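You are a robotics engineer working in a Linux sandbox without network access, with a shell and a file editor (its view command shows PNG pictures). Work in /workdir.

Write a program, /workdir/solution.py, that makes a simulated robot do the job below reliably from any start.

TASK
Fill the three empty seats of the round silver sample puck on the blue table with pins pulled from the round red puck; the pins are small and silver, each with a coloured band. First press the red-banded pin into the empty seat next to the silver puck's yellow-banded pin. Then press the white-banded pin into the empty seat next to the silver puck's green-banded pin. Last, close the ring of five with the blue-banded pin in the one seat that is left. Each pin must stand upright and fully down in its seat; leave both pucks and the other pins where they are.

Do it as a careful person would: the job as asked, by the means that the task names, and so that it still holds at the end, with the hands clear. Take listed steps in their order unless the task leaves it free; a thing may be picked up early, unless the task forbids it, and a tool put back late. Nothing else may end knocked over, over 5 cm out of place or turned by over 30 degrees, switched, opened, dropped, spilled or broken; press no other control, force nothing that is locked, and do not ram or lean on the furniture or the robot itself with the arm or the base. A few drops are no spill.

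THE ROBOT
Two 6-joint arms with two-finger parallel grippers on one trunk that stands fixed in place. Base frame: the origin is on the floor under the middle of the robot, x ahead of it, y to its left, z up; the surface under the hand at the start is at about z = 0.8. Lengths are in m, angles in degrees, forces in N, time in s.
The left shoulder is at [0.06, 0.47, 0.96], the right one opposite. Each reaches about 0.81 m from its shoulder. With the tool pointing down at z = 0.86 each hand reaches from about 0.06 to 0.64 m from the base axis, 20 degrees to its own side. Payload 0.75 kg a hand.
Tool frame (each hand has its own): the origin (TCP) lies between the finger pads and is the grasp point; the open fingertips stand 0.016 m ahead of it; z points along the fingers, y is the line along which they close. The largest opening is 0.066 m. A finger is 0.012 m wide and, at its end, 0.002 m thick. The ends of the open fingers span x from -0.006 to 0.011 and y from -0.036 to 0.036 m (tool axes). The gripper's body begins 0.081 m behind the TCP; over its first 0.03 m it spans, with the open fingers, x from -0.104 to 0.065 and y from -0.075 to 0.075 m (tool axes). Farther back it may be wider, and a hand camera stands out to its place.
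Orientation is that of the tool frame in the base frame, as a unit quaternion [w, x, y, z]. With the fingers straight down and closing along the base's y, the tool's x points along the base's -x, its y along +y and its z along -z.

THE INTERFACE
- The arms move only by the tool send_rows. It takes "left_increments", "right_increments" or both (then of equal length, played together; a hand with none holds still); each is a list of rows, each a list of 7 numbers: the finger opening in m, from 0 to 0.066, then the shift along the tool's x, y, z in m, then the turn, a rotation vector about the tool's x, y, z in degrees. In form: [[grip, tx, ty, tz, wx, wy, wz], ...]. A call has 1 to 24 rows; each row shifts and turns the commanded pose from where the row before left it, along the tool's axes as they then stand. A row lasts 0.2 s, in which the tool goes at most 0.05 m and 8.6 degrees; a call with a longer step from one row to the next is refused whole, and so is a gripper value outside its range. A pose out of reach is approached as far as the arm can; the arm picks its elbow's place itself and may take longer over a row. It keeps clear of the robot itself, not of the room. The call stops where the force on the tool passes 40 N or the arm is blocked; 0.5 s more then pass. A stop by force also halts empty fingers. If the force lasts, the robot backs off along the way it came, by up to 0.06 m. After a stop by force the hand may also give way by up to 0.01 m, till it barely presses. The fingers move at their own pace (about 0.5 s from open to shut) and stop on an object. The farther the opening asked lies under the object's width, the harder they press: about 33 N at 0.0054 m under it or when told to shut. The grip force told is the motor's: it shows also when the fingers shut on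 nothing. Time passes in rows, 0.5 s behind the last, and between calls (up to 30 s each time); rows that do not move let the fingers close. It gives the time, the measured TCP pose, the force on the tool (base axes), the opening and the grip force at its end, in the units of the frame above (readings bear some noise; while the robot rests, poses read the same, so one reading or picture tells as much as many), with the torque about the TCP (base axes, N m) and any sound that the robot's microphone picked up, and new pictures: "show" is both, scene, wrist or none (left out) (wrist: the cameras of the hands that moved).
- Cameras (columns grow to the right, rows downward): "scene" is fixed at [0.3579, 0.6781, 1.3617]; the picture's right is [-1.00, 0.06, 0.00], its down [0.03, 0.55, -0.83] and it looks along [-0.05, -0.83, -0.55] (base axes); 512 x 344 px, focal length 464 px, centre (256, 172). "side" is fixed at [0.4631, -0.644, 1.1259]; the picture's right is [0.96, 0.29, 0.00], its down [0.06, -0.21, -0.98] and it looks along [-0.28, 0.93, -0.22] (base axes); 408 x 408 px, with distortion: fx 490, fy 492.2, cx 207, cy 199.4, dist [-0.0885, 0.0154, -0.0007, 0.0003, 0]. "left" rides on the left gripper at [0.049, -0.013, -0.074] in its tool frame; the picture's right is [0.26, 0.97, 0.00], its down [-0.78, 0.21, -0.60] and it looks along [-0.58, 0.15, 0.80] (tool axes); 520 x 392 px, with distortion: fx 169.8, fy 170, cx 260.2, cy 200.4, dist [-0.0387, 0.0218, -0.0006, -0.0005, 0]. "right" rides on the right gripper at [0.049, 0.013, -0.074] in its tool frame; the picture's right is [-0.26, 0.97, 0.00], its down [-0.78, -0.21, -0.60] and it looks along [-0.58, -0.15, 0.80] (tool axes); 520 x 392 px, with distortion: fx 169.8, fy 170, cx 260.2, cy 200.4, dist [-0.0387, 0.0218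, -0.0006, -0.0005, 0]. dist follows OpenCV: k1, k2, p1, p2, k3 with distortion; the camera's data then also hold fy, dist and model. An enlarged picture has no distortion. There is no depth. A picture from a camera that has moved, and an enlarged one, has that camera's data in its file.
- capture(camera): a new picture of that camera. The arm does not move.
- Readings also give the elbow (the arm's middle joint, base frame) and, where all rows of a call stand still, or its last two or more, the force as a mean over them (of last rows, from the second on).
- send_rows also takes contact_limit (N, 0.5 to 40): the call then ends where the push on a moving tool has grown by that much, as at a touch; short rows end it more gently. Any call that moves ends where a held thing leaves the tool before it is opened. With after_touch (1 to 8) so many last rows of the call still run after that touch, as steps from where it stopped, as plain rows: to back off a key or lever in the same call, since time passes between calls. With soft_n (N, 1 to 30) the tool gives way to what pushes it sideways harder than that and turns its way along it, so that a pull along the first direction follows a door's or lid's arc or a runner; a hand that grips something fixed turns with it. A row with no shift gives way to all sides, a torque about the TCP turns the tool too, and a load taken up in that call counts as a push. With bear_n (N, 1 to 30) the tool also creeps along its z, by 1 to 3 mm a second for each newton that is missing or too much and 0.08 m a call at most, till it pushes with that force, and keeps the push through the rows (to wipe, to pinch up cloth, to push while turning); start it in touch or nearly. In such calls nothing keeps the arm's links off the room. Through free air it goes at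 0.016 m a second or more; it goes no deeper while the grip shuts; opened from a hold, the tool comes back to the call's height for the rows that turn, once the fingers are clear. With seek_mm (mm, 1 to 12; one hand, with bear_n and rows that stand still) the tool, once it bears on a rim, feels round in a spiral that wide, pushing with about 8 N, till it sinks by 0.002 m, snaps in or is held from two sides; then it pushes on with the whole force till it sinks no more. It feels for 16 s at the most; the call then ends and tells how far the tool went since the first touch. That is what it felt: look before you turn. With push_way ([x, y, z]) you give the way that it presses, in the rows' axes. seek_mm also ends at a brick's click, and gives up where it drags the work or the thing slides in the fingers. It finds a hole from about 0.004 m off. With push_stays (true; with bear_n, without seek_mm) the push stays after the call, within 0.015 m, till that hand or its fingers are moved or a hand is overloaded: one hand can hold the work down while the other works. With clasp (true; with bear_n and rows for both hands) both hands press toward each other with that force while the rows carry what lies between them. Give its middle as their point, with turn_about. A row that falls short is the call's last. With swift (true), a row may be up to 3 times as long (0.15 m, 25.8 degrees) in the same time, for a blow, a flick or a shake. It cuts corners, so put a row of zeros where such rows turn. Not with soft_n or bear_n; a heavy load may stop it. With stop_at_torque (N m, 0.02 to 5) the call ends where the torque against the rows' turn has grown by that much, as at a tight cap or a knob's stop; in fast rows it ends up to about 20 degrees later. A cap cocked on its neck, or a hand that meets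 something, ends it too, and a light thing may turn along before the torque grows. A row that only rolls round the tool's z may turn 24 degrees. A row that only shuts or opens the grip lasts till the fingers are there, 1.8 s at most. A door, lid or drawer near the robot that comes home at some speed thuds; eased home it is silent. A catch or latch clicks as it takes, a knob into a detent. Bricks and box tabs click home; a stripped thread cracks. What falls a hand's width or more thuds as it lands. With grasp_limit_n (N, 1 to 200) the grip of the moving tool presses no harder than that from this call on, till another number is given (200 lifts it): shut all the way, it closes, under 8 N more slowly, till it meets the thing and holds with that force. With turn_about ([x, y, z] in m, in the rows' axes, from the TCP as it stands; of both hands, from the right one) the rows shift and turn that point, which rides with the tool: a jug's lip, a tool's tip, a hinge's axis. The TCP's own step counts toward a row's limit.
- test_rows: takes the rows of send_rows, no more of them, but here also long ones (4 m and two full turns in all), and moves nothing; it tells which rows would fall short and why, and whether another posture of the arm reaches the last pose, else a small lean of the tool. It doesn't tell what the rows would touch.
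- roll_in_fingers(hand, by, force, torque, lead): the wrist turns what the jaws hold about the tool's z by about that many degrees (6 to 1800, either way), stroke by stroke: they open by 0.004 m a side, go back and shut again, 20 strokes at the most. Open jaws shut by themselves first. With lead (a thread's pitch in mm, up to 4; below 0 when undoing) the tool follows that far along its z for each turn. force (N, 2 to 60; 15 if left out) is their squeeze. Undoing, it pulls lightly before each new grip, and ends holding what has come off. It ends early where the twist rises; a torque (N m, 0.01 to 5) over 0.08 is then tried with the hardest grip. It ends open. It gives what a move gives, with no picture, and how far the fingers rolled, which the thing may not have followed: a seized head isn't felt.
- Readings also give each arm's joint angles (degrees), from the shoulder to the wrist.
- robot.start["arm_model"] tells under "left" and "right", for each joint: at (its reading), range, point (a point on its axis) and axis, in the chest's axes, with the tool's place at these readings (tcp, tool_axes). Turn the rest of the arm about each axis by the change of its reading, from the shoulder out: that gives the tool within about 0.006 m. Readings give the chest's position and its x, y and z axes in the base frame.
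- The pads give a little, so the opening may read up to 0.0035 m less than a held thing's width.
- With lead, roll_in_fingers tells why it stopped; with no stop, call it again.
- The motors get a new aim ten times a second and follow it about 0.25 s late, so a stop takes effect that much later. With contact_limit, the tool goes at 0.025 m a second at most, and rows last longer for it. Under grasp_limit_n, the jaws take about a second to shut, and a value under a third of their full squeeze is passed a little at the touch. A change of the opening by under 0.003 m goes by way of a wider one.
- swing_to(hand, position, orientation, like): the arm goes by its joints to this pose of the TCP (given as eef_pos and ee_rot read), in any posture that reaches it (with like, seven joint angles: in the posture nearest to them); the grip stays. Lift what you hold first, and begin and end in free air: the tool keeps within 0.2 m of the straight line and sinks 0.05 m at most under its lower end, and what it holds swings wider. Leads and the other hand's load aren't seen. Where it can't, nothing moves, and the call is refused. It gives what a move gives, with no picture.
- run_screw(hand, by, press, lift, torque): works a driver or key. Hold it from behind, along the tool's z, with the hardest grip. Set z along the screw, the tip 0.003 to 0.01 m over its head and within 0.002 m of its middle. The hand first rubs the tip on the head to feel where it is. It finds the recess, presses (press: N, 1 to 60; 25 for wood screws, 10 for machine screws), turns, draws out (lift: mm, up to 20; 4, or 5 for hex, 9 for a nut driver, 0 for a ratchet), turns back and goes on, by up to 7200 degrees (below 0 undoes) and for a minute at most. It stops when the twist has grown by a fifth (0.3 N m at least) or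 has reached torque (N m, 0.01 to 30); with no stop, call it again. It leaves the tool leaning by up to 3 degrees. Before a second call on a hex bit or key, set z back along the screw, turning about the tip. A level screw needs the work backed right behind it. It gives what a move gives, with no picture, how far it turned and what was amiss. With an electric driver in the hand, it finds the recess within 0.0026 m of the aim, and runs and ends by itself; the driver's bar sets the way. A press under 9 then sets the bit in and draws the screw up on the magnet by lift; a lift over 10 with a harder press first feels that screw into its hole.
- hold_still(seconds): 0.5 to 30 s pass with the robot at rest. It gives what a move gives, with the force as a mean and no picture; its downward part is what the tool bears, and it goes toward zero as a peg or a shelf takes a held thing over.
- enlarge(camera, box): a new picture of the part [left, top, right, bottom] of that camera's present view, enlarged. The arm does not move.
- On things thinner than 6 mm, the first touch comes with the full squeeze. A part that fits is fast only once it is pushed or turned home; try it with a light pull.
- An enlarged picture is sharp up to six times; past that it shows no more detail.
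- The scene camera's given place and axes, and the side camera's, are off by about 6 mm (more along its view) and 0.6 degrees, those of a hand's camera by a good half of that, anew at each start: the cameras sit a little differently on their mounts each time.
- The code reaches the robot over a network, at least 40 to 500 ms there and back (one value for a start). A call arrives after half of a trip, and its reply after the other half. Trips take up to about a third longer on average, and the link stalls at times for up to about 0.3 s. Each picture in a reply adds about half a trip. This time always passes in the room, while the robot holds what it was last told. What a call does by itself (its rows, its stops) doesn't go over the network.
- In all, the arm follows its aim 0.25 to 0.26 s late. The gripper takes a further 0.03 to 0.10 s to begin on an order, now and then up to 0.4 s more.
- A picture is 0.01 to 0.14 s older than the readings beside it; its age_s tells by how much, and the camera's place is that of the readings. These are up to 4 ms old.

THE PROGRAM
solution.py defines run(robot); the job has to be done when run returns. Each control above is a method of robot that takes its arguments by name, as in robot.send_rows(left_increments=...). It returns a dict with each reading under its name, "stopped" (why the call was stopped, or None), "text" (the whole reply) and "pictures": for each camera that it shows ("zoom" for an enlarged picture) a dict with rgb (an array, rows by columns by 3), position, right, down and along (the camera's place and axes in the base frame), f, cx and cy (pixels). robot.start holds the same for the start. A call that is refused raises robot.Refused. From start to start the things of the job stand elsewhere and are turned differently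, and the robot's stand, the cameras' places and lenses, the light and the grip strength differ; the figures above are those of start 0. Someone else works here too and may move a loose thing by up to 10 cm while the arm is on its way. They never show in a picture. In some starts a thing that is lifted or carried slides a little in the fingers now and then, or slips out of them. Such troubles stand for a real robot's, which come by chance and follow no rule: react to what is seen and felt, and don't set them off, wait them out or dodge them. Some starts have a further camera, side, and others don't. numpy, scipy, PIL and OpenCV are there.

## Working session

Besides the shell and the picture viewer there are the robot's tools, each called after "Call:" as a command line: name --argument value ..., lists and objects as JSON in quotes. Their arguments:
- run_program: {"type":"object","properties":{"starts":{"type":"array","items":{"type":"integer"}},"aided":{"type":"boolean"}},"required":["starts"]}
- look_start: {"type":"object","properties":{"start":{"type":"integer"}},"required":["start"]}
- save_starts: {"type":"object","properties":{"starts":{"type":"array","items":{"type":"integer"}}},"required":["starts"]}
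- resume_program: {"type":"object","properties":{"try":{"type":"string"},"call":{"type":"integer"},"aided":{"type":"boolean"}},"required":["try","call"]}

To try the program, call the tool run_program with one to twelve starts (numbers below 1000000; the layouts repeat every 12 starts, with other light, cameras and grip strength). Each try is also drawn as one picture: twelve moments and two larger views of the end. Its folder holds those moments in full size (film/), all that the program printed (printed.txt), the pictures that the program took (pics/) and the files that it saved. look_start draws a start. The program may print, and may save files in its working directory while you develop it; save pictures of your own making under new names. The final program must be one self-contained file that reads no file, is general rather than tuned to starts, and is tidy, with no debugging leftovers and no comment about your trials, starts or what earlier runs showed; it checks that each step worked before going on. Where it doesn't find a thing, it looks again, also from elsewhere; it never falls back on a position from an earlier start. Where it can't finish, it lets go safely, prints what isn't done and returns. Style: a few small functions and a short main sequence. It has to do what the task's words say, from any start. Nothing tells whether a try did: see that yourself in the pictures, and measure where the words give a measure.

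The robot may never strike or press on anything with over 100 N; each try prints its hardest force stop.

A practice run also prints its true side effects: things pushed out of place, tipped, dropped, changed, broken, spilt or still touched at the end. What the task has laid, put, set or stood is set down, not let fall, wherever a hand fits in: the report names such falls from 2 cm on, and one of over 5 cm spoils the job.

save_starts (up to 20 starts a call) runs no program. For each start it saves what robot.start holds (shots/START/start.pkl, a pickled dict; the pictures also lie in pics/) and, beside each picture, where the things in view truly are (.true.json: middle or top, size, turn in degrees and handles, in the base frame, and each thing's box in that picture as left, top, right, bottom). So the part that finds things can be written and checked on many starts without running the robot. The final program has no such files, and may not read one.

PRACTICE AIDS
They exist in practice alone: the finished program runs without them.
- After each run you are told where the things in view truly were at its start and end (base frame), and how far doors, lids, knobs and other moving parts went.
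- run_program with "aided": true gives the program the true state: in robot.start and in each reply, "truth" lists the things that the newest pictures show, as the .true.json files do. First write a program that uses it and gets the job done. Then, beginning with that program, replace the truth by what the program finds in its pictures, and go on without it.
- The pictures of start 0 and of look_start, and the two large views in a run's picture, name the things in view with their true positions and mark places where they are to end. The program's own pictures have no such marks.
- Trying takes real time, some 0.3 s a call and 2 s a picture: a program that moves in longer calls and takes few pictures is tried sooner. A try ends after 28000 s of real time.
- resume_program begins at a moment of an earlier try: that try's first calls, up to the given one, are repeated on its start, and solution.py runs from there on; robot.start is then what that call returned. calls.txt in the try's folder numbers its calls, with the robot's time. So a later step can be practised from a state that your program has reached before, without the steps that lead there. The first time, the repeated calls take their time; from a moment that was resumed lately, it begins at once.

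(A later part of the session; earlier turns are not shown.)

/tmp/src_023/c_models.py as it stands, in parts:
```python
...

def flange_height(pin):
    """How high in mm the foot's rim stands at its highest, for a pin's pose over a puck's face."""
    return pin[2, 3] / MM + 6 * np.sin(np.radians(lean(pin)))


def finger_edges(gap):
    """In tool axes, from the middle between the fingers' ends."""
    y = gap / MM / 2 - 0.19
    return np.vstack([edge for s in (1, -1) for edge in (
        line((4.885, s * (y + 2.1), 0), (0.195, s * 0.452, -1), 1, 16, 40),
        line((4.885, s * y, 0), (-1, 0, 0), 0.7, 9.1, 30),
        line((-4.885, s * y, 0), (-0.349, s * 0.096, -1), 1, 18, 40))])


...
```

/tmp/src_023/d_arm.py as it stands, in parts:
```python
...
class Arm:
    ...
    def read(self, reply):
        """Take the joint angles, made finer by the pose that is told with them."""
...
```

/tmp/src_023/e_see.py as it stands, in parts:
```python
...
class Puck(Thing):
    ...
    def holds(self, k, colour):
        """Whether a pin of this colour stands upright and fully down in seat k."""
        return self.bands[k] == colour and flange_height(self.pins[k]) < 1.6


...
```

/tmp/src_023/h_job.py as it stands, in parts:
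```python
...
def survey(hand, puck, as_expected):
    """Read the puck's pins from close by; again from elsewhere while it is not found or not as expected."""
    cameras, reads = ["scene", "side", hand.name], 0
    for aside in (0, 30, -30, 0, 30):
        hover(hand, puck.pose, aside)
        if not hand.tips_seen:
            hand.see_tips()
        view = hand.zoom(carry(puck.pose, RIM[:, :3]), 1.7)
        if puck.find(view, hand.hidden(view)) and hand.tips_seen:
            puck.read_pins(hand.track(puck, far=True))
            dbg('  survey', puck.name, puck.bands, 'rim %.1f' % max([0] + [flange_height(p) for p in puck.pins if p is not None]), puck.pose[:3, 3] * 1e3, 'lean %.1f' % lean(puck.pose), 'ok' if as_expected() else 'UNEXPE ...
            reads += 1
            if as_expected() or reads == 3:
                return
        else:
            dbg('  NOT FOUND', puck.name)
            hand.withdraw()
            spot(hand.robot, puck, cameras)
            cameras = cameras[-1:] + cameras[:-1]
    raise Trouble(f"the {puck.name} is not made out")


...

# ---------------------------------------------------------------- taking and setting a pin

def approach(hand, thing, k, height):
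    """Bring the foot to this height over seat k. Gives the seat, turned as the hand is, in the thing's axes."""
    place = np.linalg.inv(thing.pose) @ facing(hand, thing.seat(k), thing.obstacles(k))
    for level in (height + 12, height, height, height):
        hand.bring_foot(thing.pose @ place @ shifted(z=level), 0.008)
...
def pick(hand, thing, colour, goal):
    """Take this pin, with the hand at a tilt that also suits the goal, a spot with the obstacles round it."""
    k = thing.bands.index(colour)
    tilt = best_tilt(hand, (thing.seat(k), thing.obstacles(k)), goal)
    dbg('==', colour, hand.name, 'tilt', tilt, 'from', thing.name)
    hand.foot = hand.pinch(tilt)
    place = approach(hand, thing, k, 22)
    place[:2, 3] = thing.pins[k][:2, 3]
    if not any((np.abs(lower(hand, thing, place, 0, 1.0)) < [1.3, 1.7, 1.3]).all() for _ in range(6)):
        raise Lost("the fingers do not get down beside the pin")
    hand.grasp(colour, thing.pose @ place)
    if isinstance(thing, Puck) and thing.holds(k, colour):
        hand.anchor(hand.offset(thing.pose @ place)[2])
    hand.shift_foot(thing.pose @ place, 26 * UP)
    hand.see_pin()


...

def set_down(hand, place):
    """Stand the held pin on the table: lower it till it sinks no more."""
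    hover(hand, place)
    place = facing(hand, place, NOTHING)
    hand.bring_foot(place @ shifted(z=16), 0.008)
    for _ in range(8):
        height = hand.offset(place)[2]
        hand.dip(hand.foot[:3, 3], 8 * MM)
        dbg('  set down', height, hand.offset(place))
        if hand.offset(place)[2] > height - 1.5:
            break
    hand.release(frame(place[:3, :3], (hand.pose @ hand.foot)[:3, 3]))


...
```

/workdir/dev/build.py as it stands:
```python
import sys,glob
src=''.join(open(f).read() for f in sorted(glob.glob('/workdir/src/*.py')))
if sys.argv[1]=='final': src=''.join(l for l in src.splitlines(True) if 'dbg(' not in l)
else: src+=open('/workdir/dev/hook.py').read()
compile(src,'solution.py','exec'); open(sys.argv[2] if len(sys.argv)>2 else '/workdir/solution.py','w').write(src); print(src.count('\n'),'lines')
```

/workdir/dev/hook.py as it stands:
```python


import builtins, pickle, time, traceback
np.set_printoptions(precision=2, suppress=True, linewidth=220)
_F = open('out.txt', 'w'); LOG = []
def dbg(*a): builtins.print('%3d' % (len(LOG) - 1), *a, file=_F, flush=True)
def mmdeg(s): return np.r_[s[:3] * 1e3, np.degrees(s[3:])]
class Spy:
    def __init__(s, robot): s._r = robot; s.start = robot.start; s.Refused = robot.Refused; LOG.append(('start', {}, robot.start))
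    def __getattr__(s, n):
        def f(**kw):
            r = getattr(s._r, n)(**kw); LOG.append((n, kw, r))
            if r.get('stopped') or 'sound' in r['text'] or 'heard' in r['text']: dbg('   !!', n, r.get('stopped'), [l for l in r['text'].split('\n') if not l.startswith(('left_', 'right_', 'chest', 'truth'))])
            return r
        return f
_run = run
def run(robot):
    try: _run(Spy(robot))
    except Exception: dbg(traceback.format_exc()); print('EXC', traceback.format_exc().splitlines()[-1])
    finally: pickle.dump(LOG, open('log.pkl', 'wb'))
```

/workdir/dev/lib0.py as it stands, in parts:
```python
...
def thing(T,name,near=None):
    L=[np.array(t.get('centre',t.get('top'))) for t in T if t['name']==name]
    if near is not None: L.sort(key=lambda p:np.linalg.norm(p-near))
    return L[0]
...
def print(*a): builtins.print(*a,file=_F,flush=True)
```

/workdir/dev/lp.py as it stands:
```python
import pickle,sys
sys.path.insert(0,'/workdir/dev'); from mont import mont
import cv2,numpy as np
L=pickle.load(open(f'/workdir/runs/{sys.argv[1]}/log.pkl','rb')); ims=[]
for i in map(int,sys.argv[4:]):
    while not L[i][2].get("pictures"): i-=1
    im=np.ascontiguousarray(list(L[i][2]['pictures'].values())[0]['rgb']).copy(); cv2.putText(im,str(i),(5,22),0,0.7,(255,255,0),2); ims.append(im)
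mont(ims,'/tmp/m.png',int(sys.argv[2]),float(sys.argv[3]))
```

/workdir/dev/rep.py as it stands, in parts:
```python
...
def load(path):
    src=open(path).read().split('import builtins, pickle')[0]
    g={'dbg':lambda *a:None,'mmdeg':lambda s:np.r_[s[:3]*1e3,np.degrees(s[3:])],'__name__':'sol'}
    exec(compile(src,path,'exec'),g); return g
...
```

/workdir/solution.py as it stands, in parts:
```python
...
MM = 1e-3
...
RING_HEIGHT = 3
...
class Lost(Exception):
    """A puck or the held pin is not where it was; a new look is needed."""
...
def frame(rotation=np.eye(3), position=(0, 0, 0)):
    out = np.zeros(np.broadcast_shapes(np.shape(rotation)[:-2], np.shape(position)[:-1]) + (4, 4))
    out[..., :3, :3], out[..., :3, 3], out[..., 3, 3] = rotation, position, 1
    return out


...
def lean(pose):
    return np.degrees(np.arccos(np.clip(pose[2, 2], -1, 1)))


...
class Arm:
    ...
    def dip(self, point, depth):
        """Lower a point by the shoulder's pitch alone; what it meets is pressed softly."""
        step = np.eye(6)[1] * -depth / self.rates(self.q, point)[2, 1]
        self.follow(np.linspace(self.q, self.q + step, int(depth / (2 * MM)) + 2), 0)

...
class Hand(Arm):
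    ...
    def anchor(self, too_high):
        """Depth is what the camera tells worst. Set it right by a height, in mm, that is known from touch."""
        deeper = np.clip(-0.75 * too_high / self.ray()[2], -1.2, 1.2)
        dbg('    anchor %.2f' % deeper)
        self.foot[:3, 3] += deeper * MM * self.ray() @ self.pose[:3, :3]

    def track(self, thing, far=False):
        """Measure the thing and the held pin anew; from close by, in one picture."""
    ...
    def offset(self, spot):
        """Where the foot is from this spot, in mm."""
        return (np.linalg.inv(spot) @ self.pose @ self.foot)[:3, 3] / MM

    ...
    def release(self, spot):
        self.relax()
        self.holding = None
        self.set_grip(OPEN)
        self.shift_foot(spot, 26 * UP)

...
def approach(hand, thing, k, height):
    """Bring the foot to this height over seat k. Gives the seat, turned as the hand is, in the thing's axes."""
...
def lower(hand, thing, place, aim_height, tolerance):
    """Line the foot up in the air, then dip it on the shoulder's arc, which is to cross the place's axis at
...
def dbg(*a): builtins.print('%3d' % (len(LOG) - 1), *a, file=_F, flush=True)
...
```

View /tmp/m.png

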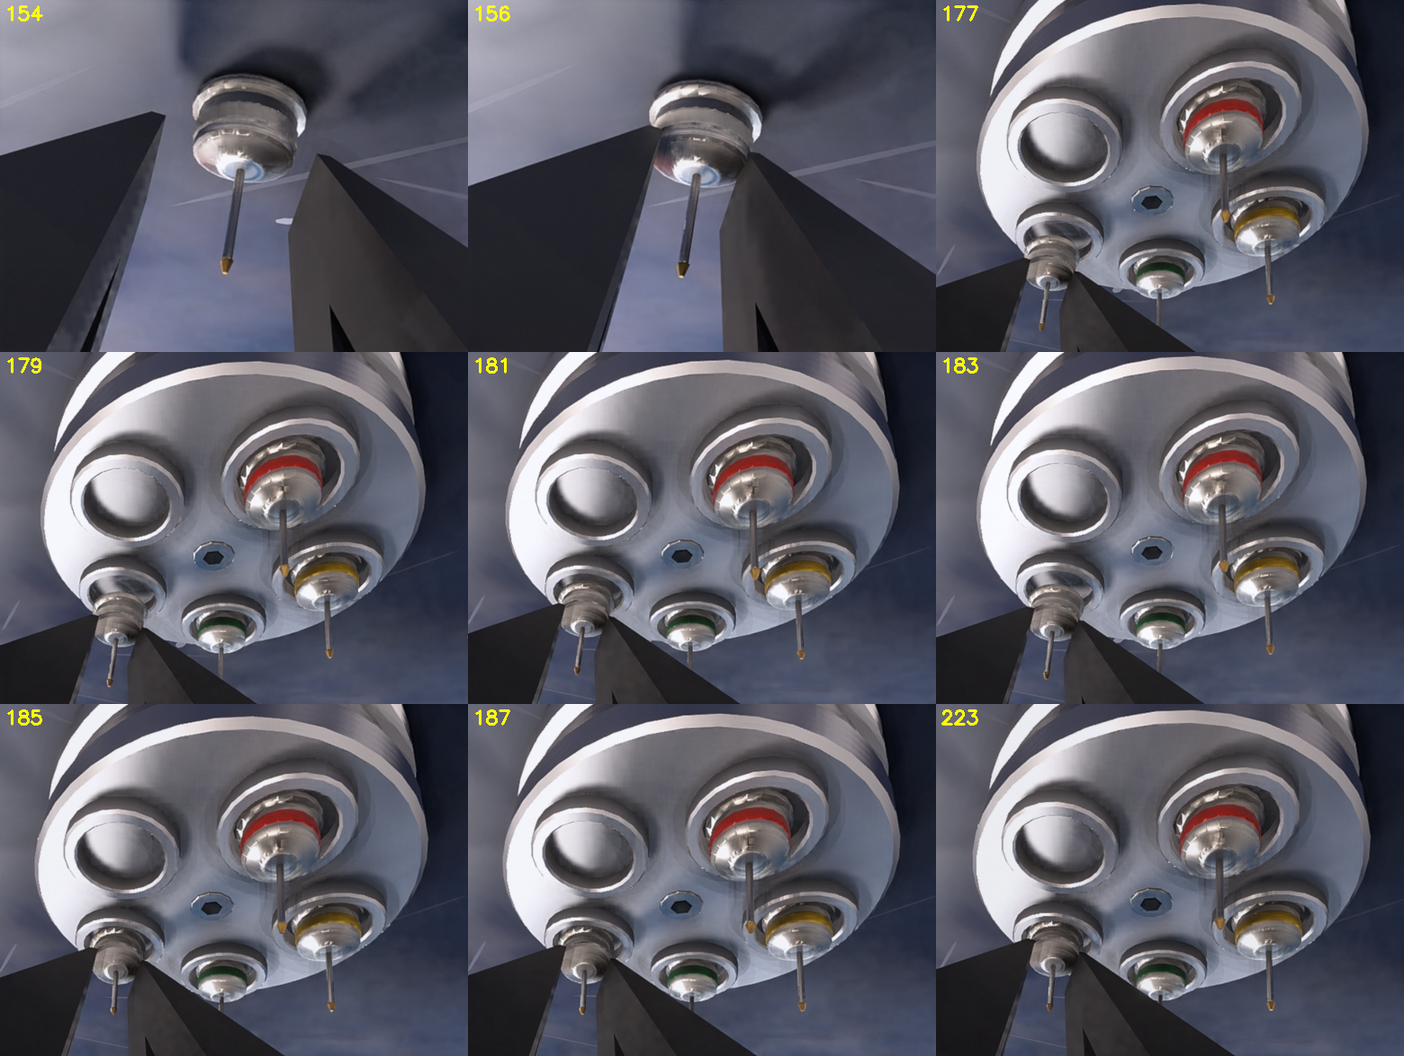

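```bash
cd /workdir; python3 - <<'E'
import pickle,re,numpy as np
L=pickle.load(open('/workdir/runs/024_start55/log.pkl','rb'))
txt=open('/workdir/runs/024_start55/out.txt').read()
pr={int(m[1]):m[2] for m in re.finditer(r'^ *(\d+)   pressed (.*)$',txt,re.M)}
for i in [175,179,181,183,185]+sorted(pr)[1:26]:
    T=L[i][2]['truth']; p=[t for t in T if t['name'].startswith('white')][0]; S=[t for t in T if t['name'].startswith('seat')]
    s=min(S,key=lambda s:np.linalg.norm(np.array(s['top'])-p['centre']))
    print(i,(np.array(p['centre'])-s['top'])*1e3,p['tilt'],pr.get(i,''),L[i-1][2]['left_force'])
print(p)
E
grep -rl "pressed home" runs/*/*.txt | head; ls runs/024_start55
```

```text
175 [ 1.  0. 12.] 4  [4.0, -3.1, 2.2]
179 [ 1.  0. 14.] 5  [6.3, -5.9, -1.7]
181 [ 0.  0. 12.] 8  [0.1, -0.4, -0.4]
183 [ 0.  0. 14.] 8  [2.1, -1.9, -1.1]
185 [-1.  1. 10.] 16  [0.3, 0.2, -0.4]
187 [-1.  1. 10.] 16 [ 0.52 -0.13  2.31] rim 4.00 [0.5, -2.2, 1.3]
193 [-1.  1. 10.] 16 [ 1.58 -0.11  1.7 ] rim 3.43 [-2.1, 1.0, 0.5]
201 [-2.  1. 10.] 13 [ 1.11 -0.14  1.08] rim 2.76 [-3.4, 3.9, -0.9]
209 [-1.  1. 10.] 13 [ 1.04 -0.05  1.17] rim 2.70 [-5.8, 3.7, -0.3]
217 [-1.  1. 10.] 12 [ 0.58 -0.05  1.35] rim 2.82 [-0.5, -0.3, 0.6]
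223 [-1.  1. 10.] 12 [ 0.85 -0.25  1.42] rim 2.85 [6.6, -5.8, 2.9]
250 [-1.  1. 10.] 12 [ 1.23 -0.18  1.53] rim 2.98 [9.8, -8.9, 2.4]
256 [-2.  1. 10.] 12 [ 0.17 -0.21  1.52] rim 2.95 [1.5, -2.4, 1.4]
262 [-1.  1. 10.] 12 [1.12 0.14 1.6 ] rim 3.02 [4.4, -3.0, 1.5]
270 [-1.  1. 10.] 12 [0.78 0.01 1.61] rim 3.02 [3.4, -2.7, 1.9]
276 [-2.  1. 10.] 11 [-0.11 -0.2   1.48] rim 2.89 [-9.9, 9.4, -1.5]
284 [-1.  1. 10.] 11 [ 0.59 -0.09  1.54] rim 2.90 [1.1, -1.7, 1.1]
303 [ 0.  1. 10.] 12 [1.1  0.29 1.33] rim 2.74 [2.4, -2.9, 2.9]
321 [ 0.  1. 10.] 11 [0.4  0.88 1.36] rim 2.72 [2.3, -1.4, 1.7]
329 [ 0.  1. 10.] 12 [0.52 0.55 1.59] rim 2.95 [0.5, -0.6, 0.8]
335 [ 0.  1. 10.] 11 [0.45 0.3  1.62] rim 2.98 [0.6, -0.6, 0.8]
343 [ 0.  1. 10.] 11 [0.59 0.12 1.62] rim 2.97 [0.5, -1.3, 1.6]
353 [-1.  0. 10.] 11 [ 0.48 -0.1   1.69] rim 3.01 [-5.9, 6.0, 0.2]
376 [-1.  0. 10.] 11 [ 0.35 -0.34  1.63] rim 2.92 [3.5, -3.0, 2.7]
382 [-1.  1. 10.] 11 [ 0.04 -0.53  1.66] rim 2.93 [2.4, -2.1, 1.3]
388 [ 0.  1. 10.] 11 [ 0.27 -0.28  1.68] rim 2.97 [0.2, -0.4, 1.7]
400 [ 0.  1. 10.] 11 [-0.13 -0.59  1.79] rim 3.07 [3.4, -3.9, 2.8]
406 [ 0.  1. 10.] 11 [ 0.45 -0.14  1.59] rim 2.84 [-1.0, 0.0, 2.3]
412 [-1.  0. 10.] 10 [-0.25 -0.79  1.79] rim 3.01 [-1.5, 1.2, 1.2]
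435 [ 0.  1. 10.] 11 [0.05 0.34 1.96] rim 3.25 [4.0, -3.0, 2.4]
{'name': 'white sample pin', 'centre': [0.539, 0.061, 0.832], 'size': [0.012, 0.012, 0.018], 'yaw': -75.0, 'tilt': 11, 'foot_top_z': [0.821, 0.842]}
calls.txt
film
film.png
log.pkl
out.txt
pics
printed.txt
solution.py
```

```bash
cd /workdir; python3 - <<'E'
import re,glob,numpy as np
A=[];P=[]
for f in sorted(glob.glob('runs/01[89]_*/out.txt')):
    t=open(f).read().split('\n'); a=[];p=[];prev=''
    for l in t:
        if 'anchor' in l and 'pressed' not in prev: a.append(float(l.split()[-1]))
        if 'pressed' in l: p.append([float(x) for x in re.findall(r'-?\d+\.\d*',l.split('pressed')[1])])
        prev=l
    print(f.split('/')[1],a,[x[2] for x in p]); A+=a; P+=p
print(np.mean(A),np.std(A)); P=np.array(P); ok=P[:,3]<2; print(ok.sum(),(~ok).sum(),P[ok].mean(0),P[ok].std(0)); print(P[~ok])
E
grep -h "SLID" runs/01[89]_*/out.txt | cut -c1-120 | head -40
```

```text
018_start33 [0.83, 0.97, 0.97] [0.23, 0.25, -0.08]
019_start31 [1.2, 1.2, 1.03] [-0.66, 2.7, -0.39, -0.44]
019_start34 [0.65, 0.7, 1.14] [1.2, 0.95, -0.26, -0.08]
019_start35 [0.45, 0.4, 0.46] [-0.37, -0.18, -0.28]
019_start36 [0.39, 1.2, 0.62] [0.22, -0.5, 0.02]
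019_start37 [1.09, 0.83, 0.39] [-0.71, -0.67, 2.86, -0.46]
019_start38 [0.3, 0.6, 0.44] [-0.45, -0.44, -0.63]
019_start39 [0.33, -1.06, 0.45] [2.8, -0.14, -0.47, 0.27]
019_start40 [0.33, 0.69, 0.34] [-0.49, -0.38, -0.1]
019_start41 [0.35, 0.26, 0.32] [-0.27, -0.19, -0.56]
019_start42 [1.11, 0.82, 0.88] [-0.03, 0.11, -0.18]
019_start43 [0.45, 1.2, 1.2] [3.01, 0.12, -0.44, 2.07, -0.49]
019_start44 [0.14, 0.22, 0.43] [-0.34, 0.05, -0.39]
0.6235897435897435 0.43037543049860233
40 5 [ 0.534   -0.11675 -0.19125 -0.0175 ] [0.56204448 0.51115256 0.39543765 0.44206759]
[[ 2.63 -2.04  2.7   2.86]
 [ 1.68 -2.46  2.86  2.93]
 [-0.42  0.24  2.8   2.86]
 [ 1.33 -0.26  3.01  3.28]
 [-0.22 -1.58  2.07  2.55]]
 25     pin q 0.54 0.54 SLID [-0.43 -0.62  0.79 -0.42 -1.19] corner at [-0.75 -0.05  2.25] lean 2.2 gap 0.0094
 74     pin q 0.54 0.54 SLID [-0.68 -0.63  0.82 -0.39 -1.  ] corner at [-0.55 -0.09  2.27] lean 2.1 gap 0.0095
119     pin q 0.49 0.49 SLID [-0.07 -0.76  0.73 -0.21 -0.37] corner at [-1.32 -0.25  2.29] lean 1.8 gap 0.0092
 32     pin q 0.56 0.56 SLID [ 0.24 -0.6  -0.57 -2.05  0.54] corner at [ 0.84 -0.08  2.87] lean 1.8 gap 0.0092
120     pin q 0.63 0.63 SLID [ 0.21  0.16 -0.96  0.56  0.08] corner at [ 0.32 -0.06  3.65] lean 0.7 gap 0.0092
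 47     pin q 0.58 0.58 SLID [ 0.3   0.16 -1.12  0.26 -0.23] corner at [-0.2  -0.16  4.45] lean 1.4 gap 0.0092
153     pin q 0.65 0.65 SLID [ 0.55  0.06 -1.31  0.7   1.81] corner at [-0.88 -0.19  5.37] lean 2.4 gap 0.0092
138     pin q 0.57 0.57 SLID [-0.3   0.04 -1.72  0.24 -0.52] corner at [-0.77 -0.05  3.83] lean 2.2 gap 0.0096
 34     pin q 0.62 0.62 SLID [ 0.07 -0.18 -1.54 -0.46  0.54] corner at [-0.9   0.09  4.35] lean 1.9 gap 0.0094
149     pin q 0.57 0.57 SLID [-0.5   0.06 -0.96 -0.11  0.29] corner at [-0.31  0.17  4.05] lean 3.6 gap 0.0092
142     pin q 0.60 0.60 SLID [-0.56 -0.02 -1.48  0.18  1.75] corner at [-0.5   0.17  4.65] lean 2.2 gap 0.0094
```

```bash
cd /workdir; python3 dev/build.py dev; cat >> solution.py <<'E'
def insert(hand, puck, k):
    place = approach(hand, puck, k, 24)
    puck.OVERSHOOT = -1.9
    at = lower(hand, puck, place, 2.2, 0.7)
    dbg('  pressed (not)', at)
    hand.release(puck.pose @ place)
E
```

```text
1094 lines
```

Call:
run_program --starts '[56]' --aided true

```text
start 56: the program ran to its end; ended at 522 s after 223 calls; force stops 0; side effects: none; picture: runs/025_start56/film.png
truly, at the start (base frame, m): red sample pin middle [0.485, -0.165, 0.831], turned -90.0 degrees; seat of the silver sample puck top [0.5, 0.045, 0.822], turned 66.0 degrees; white sample pin middle [0.465, -0.151, 0.831], turned -90.0 degrees; seat of the silver sample puck top [0.539, 0.054, 0.822], turned 66.0 degrees; blue sample pin middle [0.505, -0.151, 0.831], turned -90.0 degrees; seat of the silver sample puck top [0.523, 0.035, 0.822], turned 66.0 degrees; yellow sample pin middle [0.473, -0.127, 0.831], turned -90.0 degrees; green sample pin middle [0.497, -0.127, 0.831], turned -90.0 degrees; red sample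 puck middle [0.485, -0.144, 0.812], turned -90.0 degrees; yellow sample pin middle [0.502, 0.07, 0.831], turned 66.0 degrees; green sample pin middle [0.526, 0.075, 0.831], turned 66.0 degrees; silver sample puck middle [0.518, 0.056, 0.812], turned 66.0 degrees; tool head middle [0.705, -0.204, 0.825], turned 147.0 degrees; left shutter lamp middle [0.702, -0.423, 0.885], turned -90.0 degrees; x-ray lamp middle [0.663, -0.5, 0.885], turned -90.0 degrees
truly, at the end (base frame, m): red sample pin middle [0.5, 0.044, 0.831], turned -102.0 degrees; seat of the silver sample puck top [0.5, 0.044, 0.822], turned 66.0 degrees; white sample pin middle [0.538, 0.053, 0.831], turned -50.0 degrees; seat of the silver sample puck top [0.539, 0.053, 0.822], turned 66.0 degrees; blue sample pin middle [0.523, 0.035, 0.831], turned -56.0 degrees; seat of the silver sample puck top [0.522, 0.035, 0.822], turned 66.0 degrees; x-ray lamp middle [0.663, -0.5, 0.885], turned -90.0 degrees; yellow sample pin middle [0.472, -0.128, 0.831], turned -89.0 degrees; red sample puck middle [0.484, -0.145, 0.812], turned -89.0 degrees; right shutter lamp middle [0.649, -0.576, 0.885], turned -90.0 degrees; green sample pin middle [0.496, -0.128, 0.831], turned -89.0 degrees
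truly, parts that move: right shutter button slides from 0 (shut) to 3 (open) mm: -0 at the start, -0 to -0 on the way, -0 at the end; left shutter button slides from 0 (shut) to 3 (open) mm: -0 at the start, -0 to -0 on the way, -0 at the end; scan button slides from 0 (shut) to 3 (open) mm: -0 at the start, -0 to -0 on the way, -0 at the end; x-ray off button slides from 0 (shut) to 3 (open) mm: -0 at the start, -0 to -0 on the way, -0 at the end
```

```bash
cd /workdir; grep -E "pressed|survey silver" runs/025_start56/out.txt | cut -c1-150; grep -rIl "pressed home" . 2>/dev/null | head; python3 - <<'E'
import pickle,glob,collections
keys=collections.Counter()
for f in glob.glob('/workdir/runs/02[2-5]*/log.pkl')+glob.glob('/workdir/runs/019_start34/log.pkl'):
    L=pickle.load(open(f,'rb'))
    for n,kw,r in L:
        for t in r.get('truth',[]):
            if 'sample pin' in t['name']: keys[tuple(t)]+=1
        for l in r['text'].split('\n'):
            if not l.startswith(('left_','right_','chest','truth','time')): keys[l[:60] if 'allow' not in l else 'allow']+=1
print(keys.most_common(30))
E
```

```text
 10   survey silver puck [None, 'green', 'yellow', None, None] rim 0.1 [522.68  49.98 815.94] lean 3.3 ok
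 32   survey silver puck [None, 'green', 'yellow', None, None] rim 0.1 [522.18  48.72 814.38] lean 3.5 ok
 66   pressed (not) [ 1.13 -0.83  3.35]
 73   survey silver puck [None, 'green', 'yellow', 'red', None] rim 0.1 [522.32  49.12 814.89] lean 3.5 ok
 95   survey silver puck [None, 'green', 'yellow', 'red', None] rim 0.2 [523.18  47.77 814.31] lean 4.0 ok
109   pressed (not) [-0.08  0.35  2.54]
116   survey silver puck ['white', 'green', 'yellow', 'red', None] rim 3.3 [522.38  49.19 815.37] lean 3.6 UNEXPECTED
119   survey silver puck ['white', 'green', 'yellow', 'red', None] rim 3.2 [522.73  49.71 815.55] lean 3.5 UNEXPECTED
122   survey silver puck ['white', 'green', 'yellow', 'red', None] rim 3.2 [520.98  48.12 812.85] lean 3.5 UNEXPECTED
153   survey silver puck [None, 'green', 'yellow', 'red', None] rim 0.2 [523.74  48.6  815.56] lean 4.0 ok
169   pressed (not) [-0.05 -0.86  2.84]
176   survey silver puck ['white', 'green', 'yellow', 'red', None] rim 0.1 [522.25  48.42 815.07] lean 3.7 ok
200   survey silver puck ['white', 'green', 'yellow', 'red', None] rim 0.1 [521.48  49.3  814.85] lean 3.5 ok
214   pressed (not) [0.84 0.3  1.27]
221   survey silver puck ['white', 'green', 'yellow', 'red', 'blue'] rim 0.1 [521.78  48.11 814.34] lean 3.6 ok
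[(('name', 'centre', 'size', 'yaw', 'tilt', 'foot_top_z'), 14111), ('allow', 1001), ('stops so far: 3, the hardest at 40 N', 397), ('stops so far: 2, the hardest at 40 N', 122), ('stops so far: 1, the hardest at 40 N', 102), ('5.99 times; it has an f, cx and cy of its own', 58), ('6.01 times; it has an f, cx and cy of its own', 55), ('6.00 times; it has an f, cx and cy of its own', 28), ('3.08 times; it has an f, cx and cy of its own', 17), ('6.07 times; it has an f, cx and cy of its own', 16), ('3.04 times; it has an f, cx and cy of its own', 16), ('5.97 times; it has an f, cx and cy of its own', 14), ('5.98 times; it has an f, cx and cy of its own', 14), ('2.78 times; it has an f, cx and cy of its own', 13), ('3.06 times; it has an f, cx and cy of its own', 13), ('3.01 times; it has an f, cx and cy of its own', 13), ('2.97 times; it has an f, cx and cy of its own', 12), ('2.96 times; it has an f, cx and cy of its own', 12), ('2.73 times; it has an f, cx and cy of its own', 12), ('2.90 times; it has an f, cx and cy of its own', 11), ('3.03 times; it has an f, cx and cy of its own', 11), ('2.87 times; it has an f, cx and cy of its own', 11), ('2.86 times; it has an f, cx and cy of its own', 11), ('2.92 times; it has an f, cx and cy of its own', 11), ('2.99 times; it has an f, cx and cy of its own', 11), ('taken', 10), ('3.31 times; it has an f, cx and cy of its own', 10), ('2.94 times; it has an f, cx and cy of its own', 10), ('2.69 times; it has an f, cx and cy of its own', 10), ('2.66 times; it has an f, cx and cy of its own', 10)]
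```

```bash
cd /workdir; python3 - <<'E'
import sys; sys.path.insert(0,'dev'); from ed import *
cut('c_models.py','def flange_height(pin):','def finger_edges','''def flange_heights(pin):
    """How high in mm the foot's rim stands at its lowest and its highest, for a pin's pose over a puck's face."""
    return pin[2, 3] / MM + np.array([-6, 6]) * np.sin(np.radians(lean(pin)))


''')
sub('e_see.py','flange_height(self.pins[k]) < 1.6','flange_heights(self.pins[k])[1] < 1.6')
sub('h_job.py','[flange_height(p) for p','[flange_heights(p)[1] for p')
cut('h_job.py','def insert(hand, puck, k):','def set_down','''def insert(hand, puck, k):
    """Press the held pin into seat k, and let go once its whole foot is seen to be down inside the ring.
    One that has tipped in the fingers is let go with its low edge on the seat's floor, and settles by itself."""
    place = approach(hand, puck, k, 24)
    for tries in range(6):
        if lower(hand, puck, place, 2.2, 0.7)[2] < RING_HEIGHT:
            hand.dip(hand.foot[:3, 3], 6 * MM)
            hand.track(puck)
        low, high = flange_heights(np.linalg.inv(puck.pose) @ hand.pose @ frame(hand.pin[:3, :3], hand.foot[:3, 3]))
        dbg('  pressed', hand.offset(puck.pose @ place), 'rim %.2f %.2f' % (low, high))
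        if high < 2 or (tries >= 2 and low < 1):
            hand.release(puck.pose @ place)
            return
        too_high = min(low, high - RING_HEIGHT, key=abs)
        if too_high < 1.8:
            hand.anchor(too_high)
    raise Lost("the pin does not go into its seat")


''')
sub('h_job.py','''    if isinstance(thing, Puck) and thing.holds(k, colour):
        hand.anchor(hand.offset(thing.pose @ place)[2])
''','''    on_floor = isinstance(thing, Puck) and thing.holds(k, colour)
    hand.anchor(hand.offset(thing.pose @ place)[2] if on_floor else PIN_LOOKS_HIGH)
''')
sub('h_job.py','''# ---------------------------------------------------------------- taking and setting a pin

''','''# ---------------------------------------------------------------- taking and setting a pin

PIN_LOOKS_HIGH = 0.6


''')
E
python3 dev/build.py dev; echo "LONGEST_REACH = 0.55" >> solution.py
```

```text
1099 lines
```

Call:
run_program --starts '[55,61,63]' --aided true

```text
start 55: the program ran to its end; ended at 688 s after 319 calls; force stops 4, the hardest at 40 N; side effects: none; picture: runs/026_start55/film.png
truly, at the start (base frame, m): red sample pin middle [0.613, -0.171, 0.831], turned -90.0 degrees; seat of the silver sample puck top [0.52, 0.098, 0.822], turned -10.0 degrees; white sample pin middle [0.593, -0.157, 0.831], turned -90.0 degrees; seat of the silver sample puck top [0.537, 0.062, 0.822], turned -10.0 degrees; blue sample pin middle [0.633, -0.157, 0.831], turned -90.0 degrees; seat of the silver sample puck top [0.515, 0.074, 0.822], turned -10.0 degrees; yellow sample pin middle [0.544, 0.101, 0.831], turned -10.0 degrees; silver sample puck middle [0.534, 0.083, 0.812], turned -10.0 degrees; green sample pin middle [0.555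, 0.079, 0.831], turned -10.0 degrees; yellow sample pin middle [0.601, -0.133, 0.831], turned -90.0 degrees; green sample pin middle [0.625, -0.133, 0.831], turned -90.0 degrees; red sample puck middle [0.613, -0.15, 0.812], turned -90.0 degrees
truly, at the end (base frame, m): red sample pin middle [0.52, 0.099, 0.831], turned -53.0 degrees; seat of the silver sample puck top [0.519, 0.099, 0.822], turned 2.0 degrees; white sample pin middle [0.544, 0.067, 0.831], turned -62.0 degrees; seat of the silver sample puck top [0.544, 0.067, 0.822], turned 2.0 degrees; blue sample pin middle [0.52, 0.074, 0.831], turned -127.0 degrees; seat of the silver sample puck top [0.52, 0.074, 0.822], turned 2.0 degrees
truly, parts that move: x-ray start button slides from 0 (shut) to 3 (open) mm: -0 at the start, -0 to -0 on the way, -0 at the end; x-ray off button slides from 0 (shut) to 3 (open) mm: -0 at the start, -0 to -0 on the way, -0 at the end; left shutter button slides from 0 (shut) to 3 (open) mm: -0 at the start, -0 to -0 on the way, -0 at the end; table top drawer slides from 0 (shut) to 340 (open) mm: 0 at the start, 0 to 0 on the way, 0 at the end; scan button slides from 0 (shut) to 3 (open) mm: -0 at the start, -0 to -0 on the way, -0 at the end; right shutter button slides from 0 (shut) to 3 (open) mm: -0 at the start, -0 to -0 on the way, -0 at the end; voltage dial turns from 0 (shut) to 270 (open) degrees: 270 at the start, 270 to 270 on the way, 270 at the end

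start 61: the program ran to its end; ended at 846 s after 365 calls; force stops 5, the hardest at 40 N; side effects: none; picture: runs/026_start61/film.png
truly, at the start (base frame, m): red sample pin middle [0.485, -0.082, 0.831], turned -90.0 degrees; seat of the silver sample puck top [0.559, 0.055, 0.822], turned -23.0 degrees; white sample pin middle [0.465, -0.067, 0.831], turned -90.0 degrees; seat of the silver sample puck top [0.568, 0.016, 0.822], turned -23.0 degrees; blue sample pin middle [0.505, -0.067, 0.831], turned -90.0 degrees; seat of the silver sample puck top [0.55, 0.032, 0.822], turned -23.0 degrees; yellow sample pin middle [0.473, -0.044, 0.831], turned -90.0 degrees; green sample pin middle [0.497, -0.044, 0.831], turned -90.0 degrees; red sample puck middle [0.485, -0.061, 0.812], turned -90.0 degrees; yellow sample pin middle [0.584, 0.053, 0.831], turned -23.0 degrees; silver sample puck middle [0.57, 0.037, 0.812], turned -23.0 degrees; green sample pin middle [0.589, 0.029, 0.831], turned -23.0 degrees
truly, at the end (base frame, m): red sample pin middle [0.558, 0.054, 0.831], turned -90.0 degrees; seat of the silver sample puck top [0.557, 0.055, 0.822], turned -24.0 degrees; white sample pin middle [0.566, 0.016, 0.831], turned -12.0 degrees; seat of the silver sample puck top [0.566, 0.016, 0.822], turned -24.0 degrees; blue sample pin middle [0.548, 0.032, 0.831], turned -97.0 degrees; seat of the silver sample puck top [0.547, 0.032, 0.822], turned -24.0 degrees
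truly, parts that move: x-ray off button slides from 0 (shut) to 3 (open) mm: -0 at the start, -0 to -0 on the way, -0 at the end; left shutter button slides from 0 (shut) to 3 (open) mm: -0 at the start, -0 to -0 on the way, -0 at the end; x-ray start button slides from 0 (shut) to 3 (open) mm: -0 at the start, -0 to -0 on the way, -0 at the end; right shutter button slides from 0 (shut) to 3 (open) mm: -0 at the start, -0 to -0 on the way, -0 at the end; scan button slides from 0 (shut) to 3 (open) mm: -0 at the start, -0 to -0 on the way, -0 at the end
Looking again: the pin is not in the fingers.
Looking again: the pin is not in the fingers.

start 63: the program ran to its end; ended at 365 s after 163 calls; force stops 2, the hardest at 40 N; side effects: none; picture: runs/026_start63/film.png
truly, at the start (base frame, m): red sample pin middle [0.385, -0.32, 0.831], turned -90.0 degrees; seat of the silver sample puck top [0.532, -0.059, 0.822], turned -94.0 degrees; white sample pin middle [0.365, -0.306, 0.831], turned -90.0 degrees; seat of the silver sample puck top [0.498, -0.08, 0.822], turned -94.0 degrees; blue sample pin middle [0.405, -0.306, 0.831], turned -90.0 degrees; seat of the silver sample puck top [0.507, -0.057, 0.822], turned -94.0 degrees; yellow sample pin middle [0.373, -0.282, 0.831], turned -90.0 degrees; green sample pin middle [0.397, -0.282, 0.831], turned -90.0 degrees; red sample puck middle [0.385, -0.299, 0.812], turned -90.0 degrees; green sample pin middle [0.516, -0.096, 0.831], turned -94.0 degrees; silver sample puck middle [0.518, -0.075, 0.812], turned -94.0 degrees; yellow sample pin middle [0.537, -0.083, 0.831], turned -94.0 degrees; left shutter lamp middle [0.602, -0.523, 0.885], turned -90.0 degrees; x-ray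 lamp middle [0.563, -0.6, 0.885], turned -90.0 degrees; right shutter lamp middle [0.548, -0.676, 0.885], turned -90.0 degrees; left mirror knob middle [0.69, -0.538, 1.039], turned to 0.0 degrees (shut -150.0, open 150.0)
truly, at the end (base frame, m): red sample pin middle [0.531, -0.058, 0.831], turned -24.0 degrees; seat of the silver sample puck top [0.531, -0.058, 0.822], turned -94.0 degrees; white sample pin middle [0.378, 0.003, 0.809], turned -105.0 degrees; seat of the silver sample puck top [0.497, -0.08, 0.822], turned -94.0 degrees; blue sample pin middle [0.405, -0.306, 0.831], turned -93.0 degrees; seat of the silver sample puck top [0.506, -0.057, 0.822], turned -94.0 degrees; yellow sample pin middle [0.537, -0.082, 0.831], turned -94.0 degrees; green sample pin middle [0.516, -0.095, 0.831], turned -94.0 degrees; silver sample puck middle [0.518, -0.074, 0.812], turned -94.0 degrees; tool head middle [0.605, -0.304, 0.825], turned 147.0 degrees; right shutter button middle [0.738, -0.11, 0.863], slid to -0.0 (shut 0.0, open 0.003); left shutter button middle [0.738, -0.02, 0.863], slid to -0.0 (shut 0.0, open 0.003); scan button middle [0.738, -0.2, 0.863], slid to -0.0 (shut 0.0, open 0.003); green sample pin middle [0.399, -0.282, 0.831], turned -93.0 degrees; yellow sample pin middle [0.374, -0.281, 0.831], turned -93.0 degrees; red sample puck middle [0.385, -0.298, 0.812], turned -93.0 degrees
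truly, parts that move: left mirror knob turns from -150 (shut) to 150 (open) degrees: 0 at the start, 0 to 0 on the way, 0 at the end; left shutter button slides from 0 (shut) to 3 (open) mm: -0 at the start, -0 to -0 on the way, -0 at the end; x-ray off button slides from 0 (shut) to 3 (open) mm: -0 at the start, -0 to -0 on the way, -0 at the end; right shutter button slides from 0 (shut) to 3 (open) mm: -0 at the start, -0 to -0 on the way, -0 at the end; scan button slides from 0 (shut) to 3 (open) mm: -0 at the start, -0 to -0 on the way, -0 at the end; cold stream switch turns from 0 (shut) to 90 (open) degrees: 90 at the start, 90 to 90 on the way, 90 at the end; x-ray start button slides from 0 (shut) to 3 (open) mm: -0 at the start, -0 to -0 on the way, -0 at the end
EXC ValueError: cannot reshape array of size 0 into shape (0,2)
```

```bash
cd /workdir; for r in 55 61 63; do echo "#### $r"; grep -E "==|pressed|!!|Trouble|Lost|anchor|NOT|stray|DROP|band |set down|SLID" runs/026_start$r/out.txt | cut -c1-120; done; tail -32 runs/026_start63/out.txt | cut -c1-200
```

```text
#### 55
 19 == red right tilt 27 from red puck
 33     anchor 1.20
 39   set down 17.043355375112224 [-2.24  1.64  8.63]
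 40    !! send_rows stopped in row 6 (right hand): the force on the tool passed its limit at 40 N (the readings are from
 58     band [126.15  31.    25.1 ] [ 1.13 -0.01 -1.59 -1.61 -0.74]
 58   stray red [509.99 -24.43 800.29]
 60 == red left tilt 33 from red-banded pin
 81    !! send_rows stopped in row 1 (left hand): the force on the tool passed its limit at 40 N (the readings are from 
 82     anchor 0.81
111     pin q 0.49 0.49 SLID [-0.22 -0.06 -1.17 -1.53  0.02] corner at [-1.66 -0.12  2.72] lean 2.6 gap 0.009
113   pressed [ 1.13  0.6  -0.53] rim -0.71 -0.35
126 == white right tilt 30 from red puck
138     anchor 0.72
144   set down 16.338404749035963 [-1.86  1.49  7.8 ]
145   set down 7.799264668117773 [-4.99  2.36  0.67]
146    !! send_rows stopped in row 5 (right hand): the force on the tool passed its limit at 40 N (the readings are from
163     band [146.06 136.06 131.97] [ 0.06  0.02 -0.1  -0.1   0.33]
163   stray white [515.78 -22.01 797.79]
165 == white left tilt 33 from white-banded pin
180    !! send_rows stopped in row 1 (left hand): the force on the tool passed its limit at 40 N (the readings are from 
181     anchor 0.82
216   pressed [-0.08 -0.45  0.51] rim -0.03 1.06
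229 == blue right tilt 30 from red puck
243     anchor 0.82
249   set down 17.175522652108643 [-2.04  1.71  5.66]
250    !! send_rows stopped in row 5 (right hand): the held thing left the tool; the commanded pose is now the measured 
268     band [ 49.28  60.28 112.66] [-0.81 -0.62 -0.6   0.52 -0.17]
268   stray blue [478.05 -50.19 798.43]
270 == blue left tilt 30 from blue-banded pin
284     anchor 0.77
309   pressed [ 0.   -0.55  0.42] rim 0.30 0.53
#### 61
 19 == red right tilt 33 from red puck
 31     anchor 0.63
 37   set down 22.088473446658323 [ 0.14 -0.26 10.87]
 38    !! send_rows stopped in row 7 (right hand): the force on the tool passed its limit at 40 N (the readings are from
 56     band [104.19  32.31  29.31] [ 0.86 -0.07 -1.29 -1.29 -0.51]
 56   stray red [466.73  49.06 805.29]
 58 == red left tilt 27 from red-banded pin
 69    !! send_rows stopped in row 1 (left hand): the force on the tool passed its limit at 40 N (the readings are from 
 70 Lost the pin is not in the fingers
 92     band [105.32  33.1   30.1 ] [ 0.85 -0.07 -1.27 -1.28 -0.5 ]
 92   stray red [470.83  44.43 804.85]
 94 == red left tilt 27 from red-banded pin
106     anchor 0.73
135   pressed [ 0.64 -0.04  0.13] rim -0.01 0.27
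148 == white right tilt 33 from red puck
162     anchor 0.97
168   set down 16.306180162031374 [-1.44 -2.79  7.5 ]
169    !! send_rows stopped in row 7 (right hand): the force on the tool passed its limit at 40 N (the readings are from
187     band [119.85 115.64 114.64] [ 0.03  0.   -0.04 -0.05  0.37]
187   stray white [465.78  24.88 804.89]
189 == white left tilt 36 from white-banded pin
203     anchor 0.93
224   pressed [ 0.86  0.32 -0.61] rim -0.72 -0.50
237 == blue right tilt 33 from red puck
249     anchor 0.48
255   set down 17.65674797369139 [ 2.16 -1.94 14.67]
256   set down 14.672322260663273 [ 2.93 -3.   11.76]
257   set down 11.761670817473803 [ 3.51 -4.35  7.77]
258   set down 7.7654058119767315 [ 4.49 -5.3   2.85]
259    !! send_rows stopped in row 7 (right hand): the force on the tool passed its limit at 40 N (the readings are from
259   set down 2.84828944278721 [  3.35 -13.69  -2.49]
260   set down -2.490735920905887 [ 5.7  -6.63 -2.98]
270     band [ 40.38  53.77 106.61] [-0.92 -0.74 -0.66  0.56 -0.26]
270   stray blue [482.76  66.02 804.78]
272 == blue left tilt 30 from blue-banded pin
286 Lost the pin is not in the fingers
308     band [39.08 51.36 99.14] [-0.88 -0.7  -0.63  0.53 -0.23]
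308   stray blue [478.14  67.88 803.52]
310 == blue left tilt 27 from blue-banded pin
329    !! send_rows stopped in row 1 (left hand): the force on the tool passed its limit at 40 N (the readings are from 
330     anchor 0.72
355   pressed [0.53 0.83 1.  ] rim 0.89 1.10
#### 63
 19 == red right tilt 18 from red puck
 31     anchor -0.41
 38   set down 15.26450287514675 [-2.43 -1.76  8.49]
 39    !! send_rows stopped in row 7 (right hand): the force on the tool passed its limit at 40 N (the readings are from
 39   set down 8.490270222016376 [-1.92 -4.15  3.32]
 40   set down 3.3170844423509385 [-1.74 -1.93  3.42]
 50     band [104.23  35.92  31.92] [ 0.82 -0.04 -1.19 -1.2  -0.45]
 50   stray red [371.38   4.73 799.93]
 52 == red left tilt 42 from red-banded pin
 74     anchor 1.06
 95   pressed [ 0.93 -0.22 -0.76] rim -0.87 -0.64
108 == white right tilt 18 from red puck
126     anchor 0.22
133   set down 19.55129808488437 [-0.74 -3.35 11.94]
134   set down 11.944849387477284 [-2.26 -4.51  4.79]
135   set down 4.788765362534489 [-1.16 -6.55  4.79]
157    !! send_rows stopped in row 3 (left hand): the force on the tool passed its limit at 40 N (the readings are from 
161     band [119.81 118.74 116.07] [ 0.    0.02 -0.02 -0.02  0.38]
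161   stray white [ 560.21 -124.24  786.47]
    return find_stray(self.hand, colour, self.free_place(self.hand), *self.pucks)
  File "solution.py", line 875, in find_stray
    hand.track(stray, far=True)
  File "solution.py", line 1097, in run
    try: _run(Spy(robot))
         ~~~~^^^^^^^^^^^^
  File "solution.py", line 1075, in run
    job.fill()
    ~~~~~~~~^^
  File "solution.py", line 1055, in fill
    pick(self.hand, self.source(colour), colour, (self.silver.seat(k), self.silver.obstacles(k)))
                    ~~~~~~~~~~~^^^^^^^^
  File "solution.py", line 1039, in source
    return find_stray(self.hand, colour, self.free_place(self.hand), *self.pucks)
  File "solution.py", line 875, in find_stray
    hand.track(stray, far=True)
    ~~~~~~~~~~^^^^^^^^^^^^^^^^^
  File "solution.py", line 710, in track
    if not thing.fit(view, thing.pose, spread(4, 2.5), self.hidden(view), **WIDE_SEARCH):
           ~~~~~~~~~^^^^^^^^^^^^^^^^^^^^^^^^^^^^^^^^^^^^^^^^^^^^^^^^^^^^^^^^^^^^^^^^^^^^
  File "solution.py", line 580, in fit
    return super().fit(view, prior, doubt * [1, 1, 1, 0.3, 0.3, 0.3], hidden, **effort)
           ~~~~~~~~~~~^^^^^^^^^^^^^^^^^^^^^^^^^^^^^^^^^^^^^^^^^^^^^^^^^^^^^^^^^^^^^^^^^
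  File "solution.py", line 476, in fit
    pose, quality = fit(view, prior, model, doubt, **effort)
                    ~~~^^^^^^^^^^^^^^^^^^^^^^^^^^^^^^^^^^^^^
  File "solution.py", line 230, in fit
    edges = model(pose)
  File "solution.py", line 474, in model
    return edges[sample(hidden, view.project(carry(pose, edges[:, :3]))) < 0.5]
                 ~~~~~~^^^^^^^^^^^^^^^^^^^^^^^^^^^^^^^^^^^^^^^^^^^^^^^^^
  File "solution.py", line 148, in sample
    grid = np.clip(uv, -9, 9999).astype(np.float32).reshape(-1, uv.shape[-2], 2)
ValueError: cannot reshape array of size 0 into shape (0,2)
```

```bash
cd /workdir; sed -n '/^135   set down/,/Traceback/p' runs/026_start63/out.txt | grep -v "dq" | cut -c1-200 | head -60;  python3 dev/lp.py 026_start63 3 0.9 143 144 145 150 151 159 160 161 163
```

```text
135   set down 4.788765362534489 [-1.16 -6.55  4.79]
141   facing cost 0.0 clr 9.0 el 81 w 45 sw 0
144     candidates [374.78   0.94 797.35] 0.23 [421.23 -81.22 797.75] 0.12 [414.65 -59.89 797.41] 0.09 [403.89 -72.65 798.24] 0.09 [373.52  55.96 795.8 ] 0.07
145     fit white-banded pin q 0.33 [ 1.23 -1.15 -0.76 -0.19 -0.16  0.01]
146     fit white-banded pin q 0.00 [0. 0. 0. 0. 0. 0.]
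147     fit white-banded pin q 0.09 [-0.08 -1.86  1.36  0.03 -0.08  0.  ]
148     fit white-banded pin q 0.10 [11.76  7.96 -0.86 -0.02 -0.04  0.  ]
149     fit white-banded pin q 0.05 [-0.05  1.14 -0.29 -0.08 -0.09  0.01]
149   facing cost 14.2 clr 9.0 el 32 w 41 sw 0
151     candidates [ 520.57 -180.88  794.05] 0.04 [ 406.05 -181.69  798.96] 0.03 [ 505.88 -171.96  794.42] 0.02 [ 517.08 -220.28  795.34] 0.02 [ 510.06 -236.88  796.12] 0.02
152     fit white-banded pin q 0.04 [ 4.26  0.89  4.12  0.02  0.01 -0.  ]
153     fit white-banded pin q 0.01 [-2.05 -3.45  2.1   0.01 -0.02 -0.  ]
154     fit white-banded pin q 0.03 [ 9.34 -0.91 11.52  0.02  0.08 -0.  ]
155     fit white-banded pin q 0.04 [ 9.15  0.45 10.18 -0.01  0.07 -0.  ]
156     fit white-banded pin q 0.02 [ 6.19  7.91 -2.21 -0.05  0.07  0.  ]
156   facing cost 0.0 clr 9.0 el 56 w 30 sw 0
157    !! send_rows stopped in row 3 (left hand): the force on the tool passed its limit at 40 N (the readings are from after the stop); the commanded pose is now the measured one ['time: 354.9', "lef
159     candidates [ 535.3  -185.69  797.24] 0.10 [ 561.71 -131.4   794.54] 0.07 [530.27 -77.63 816.35] 0.06 [481.44 -88.27 796.71] 0.05 [ 515.91 -124.37  796.29] 0.05
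160     fit white-banded pin q 0.12 [-0.19  0.34 -1.08  0.14 -0.17 -0.  ]
161     fit white-banded pin q 0.61 [-1.49  7.17 -8.07 -0.12 -0.02  0.01]
161     band [119.81 118.74 116.07] [ 0.    0.02 -0.02 -0.02  0.38]
161   stray white [ 560.21 -124.24  786.47]
161   facing cost 34.1 clr 9.0 el 20 w 48 sw 0
163 Traceback (most recent call last):
```

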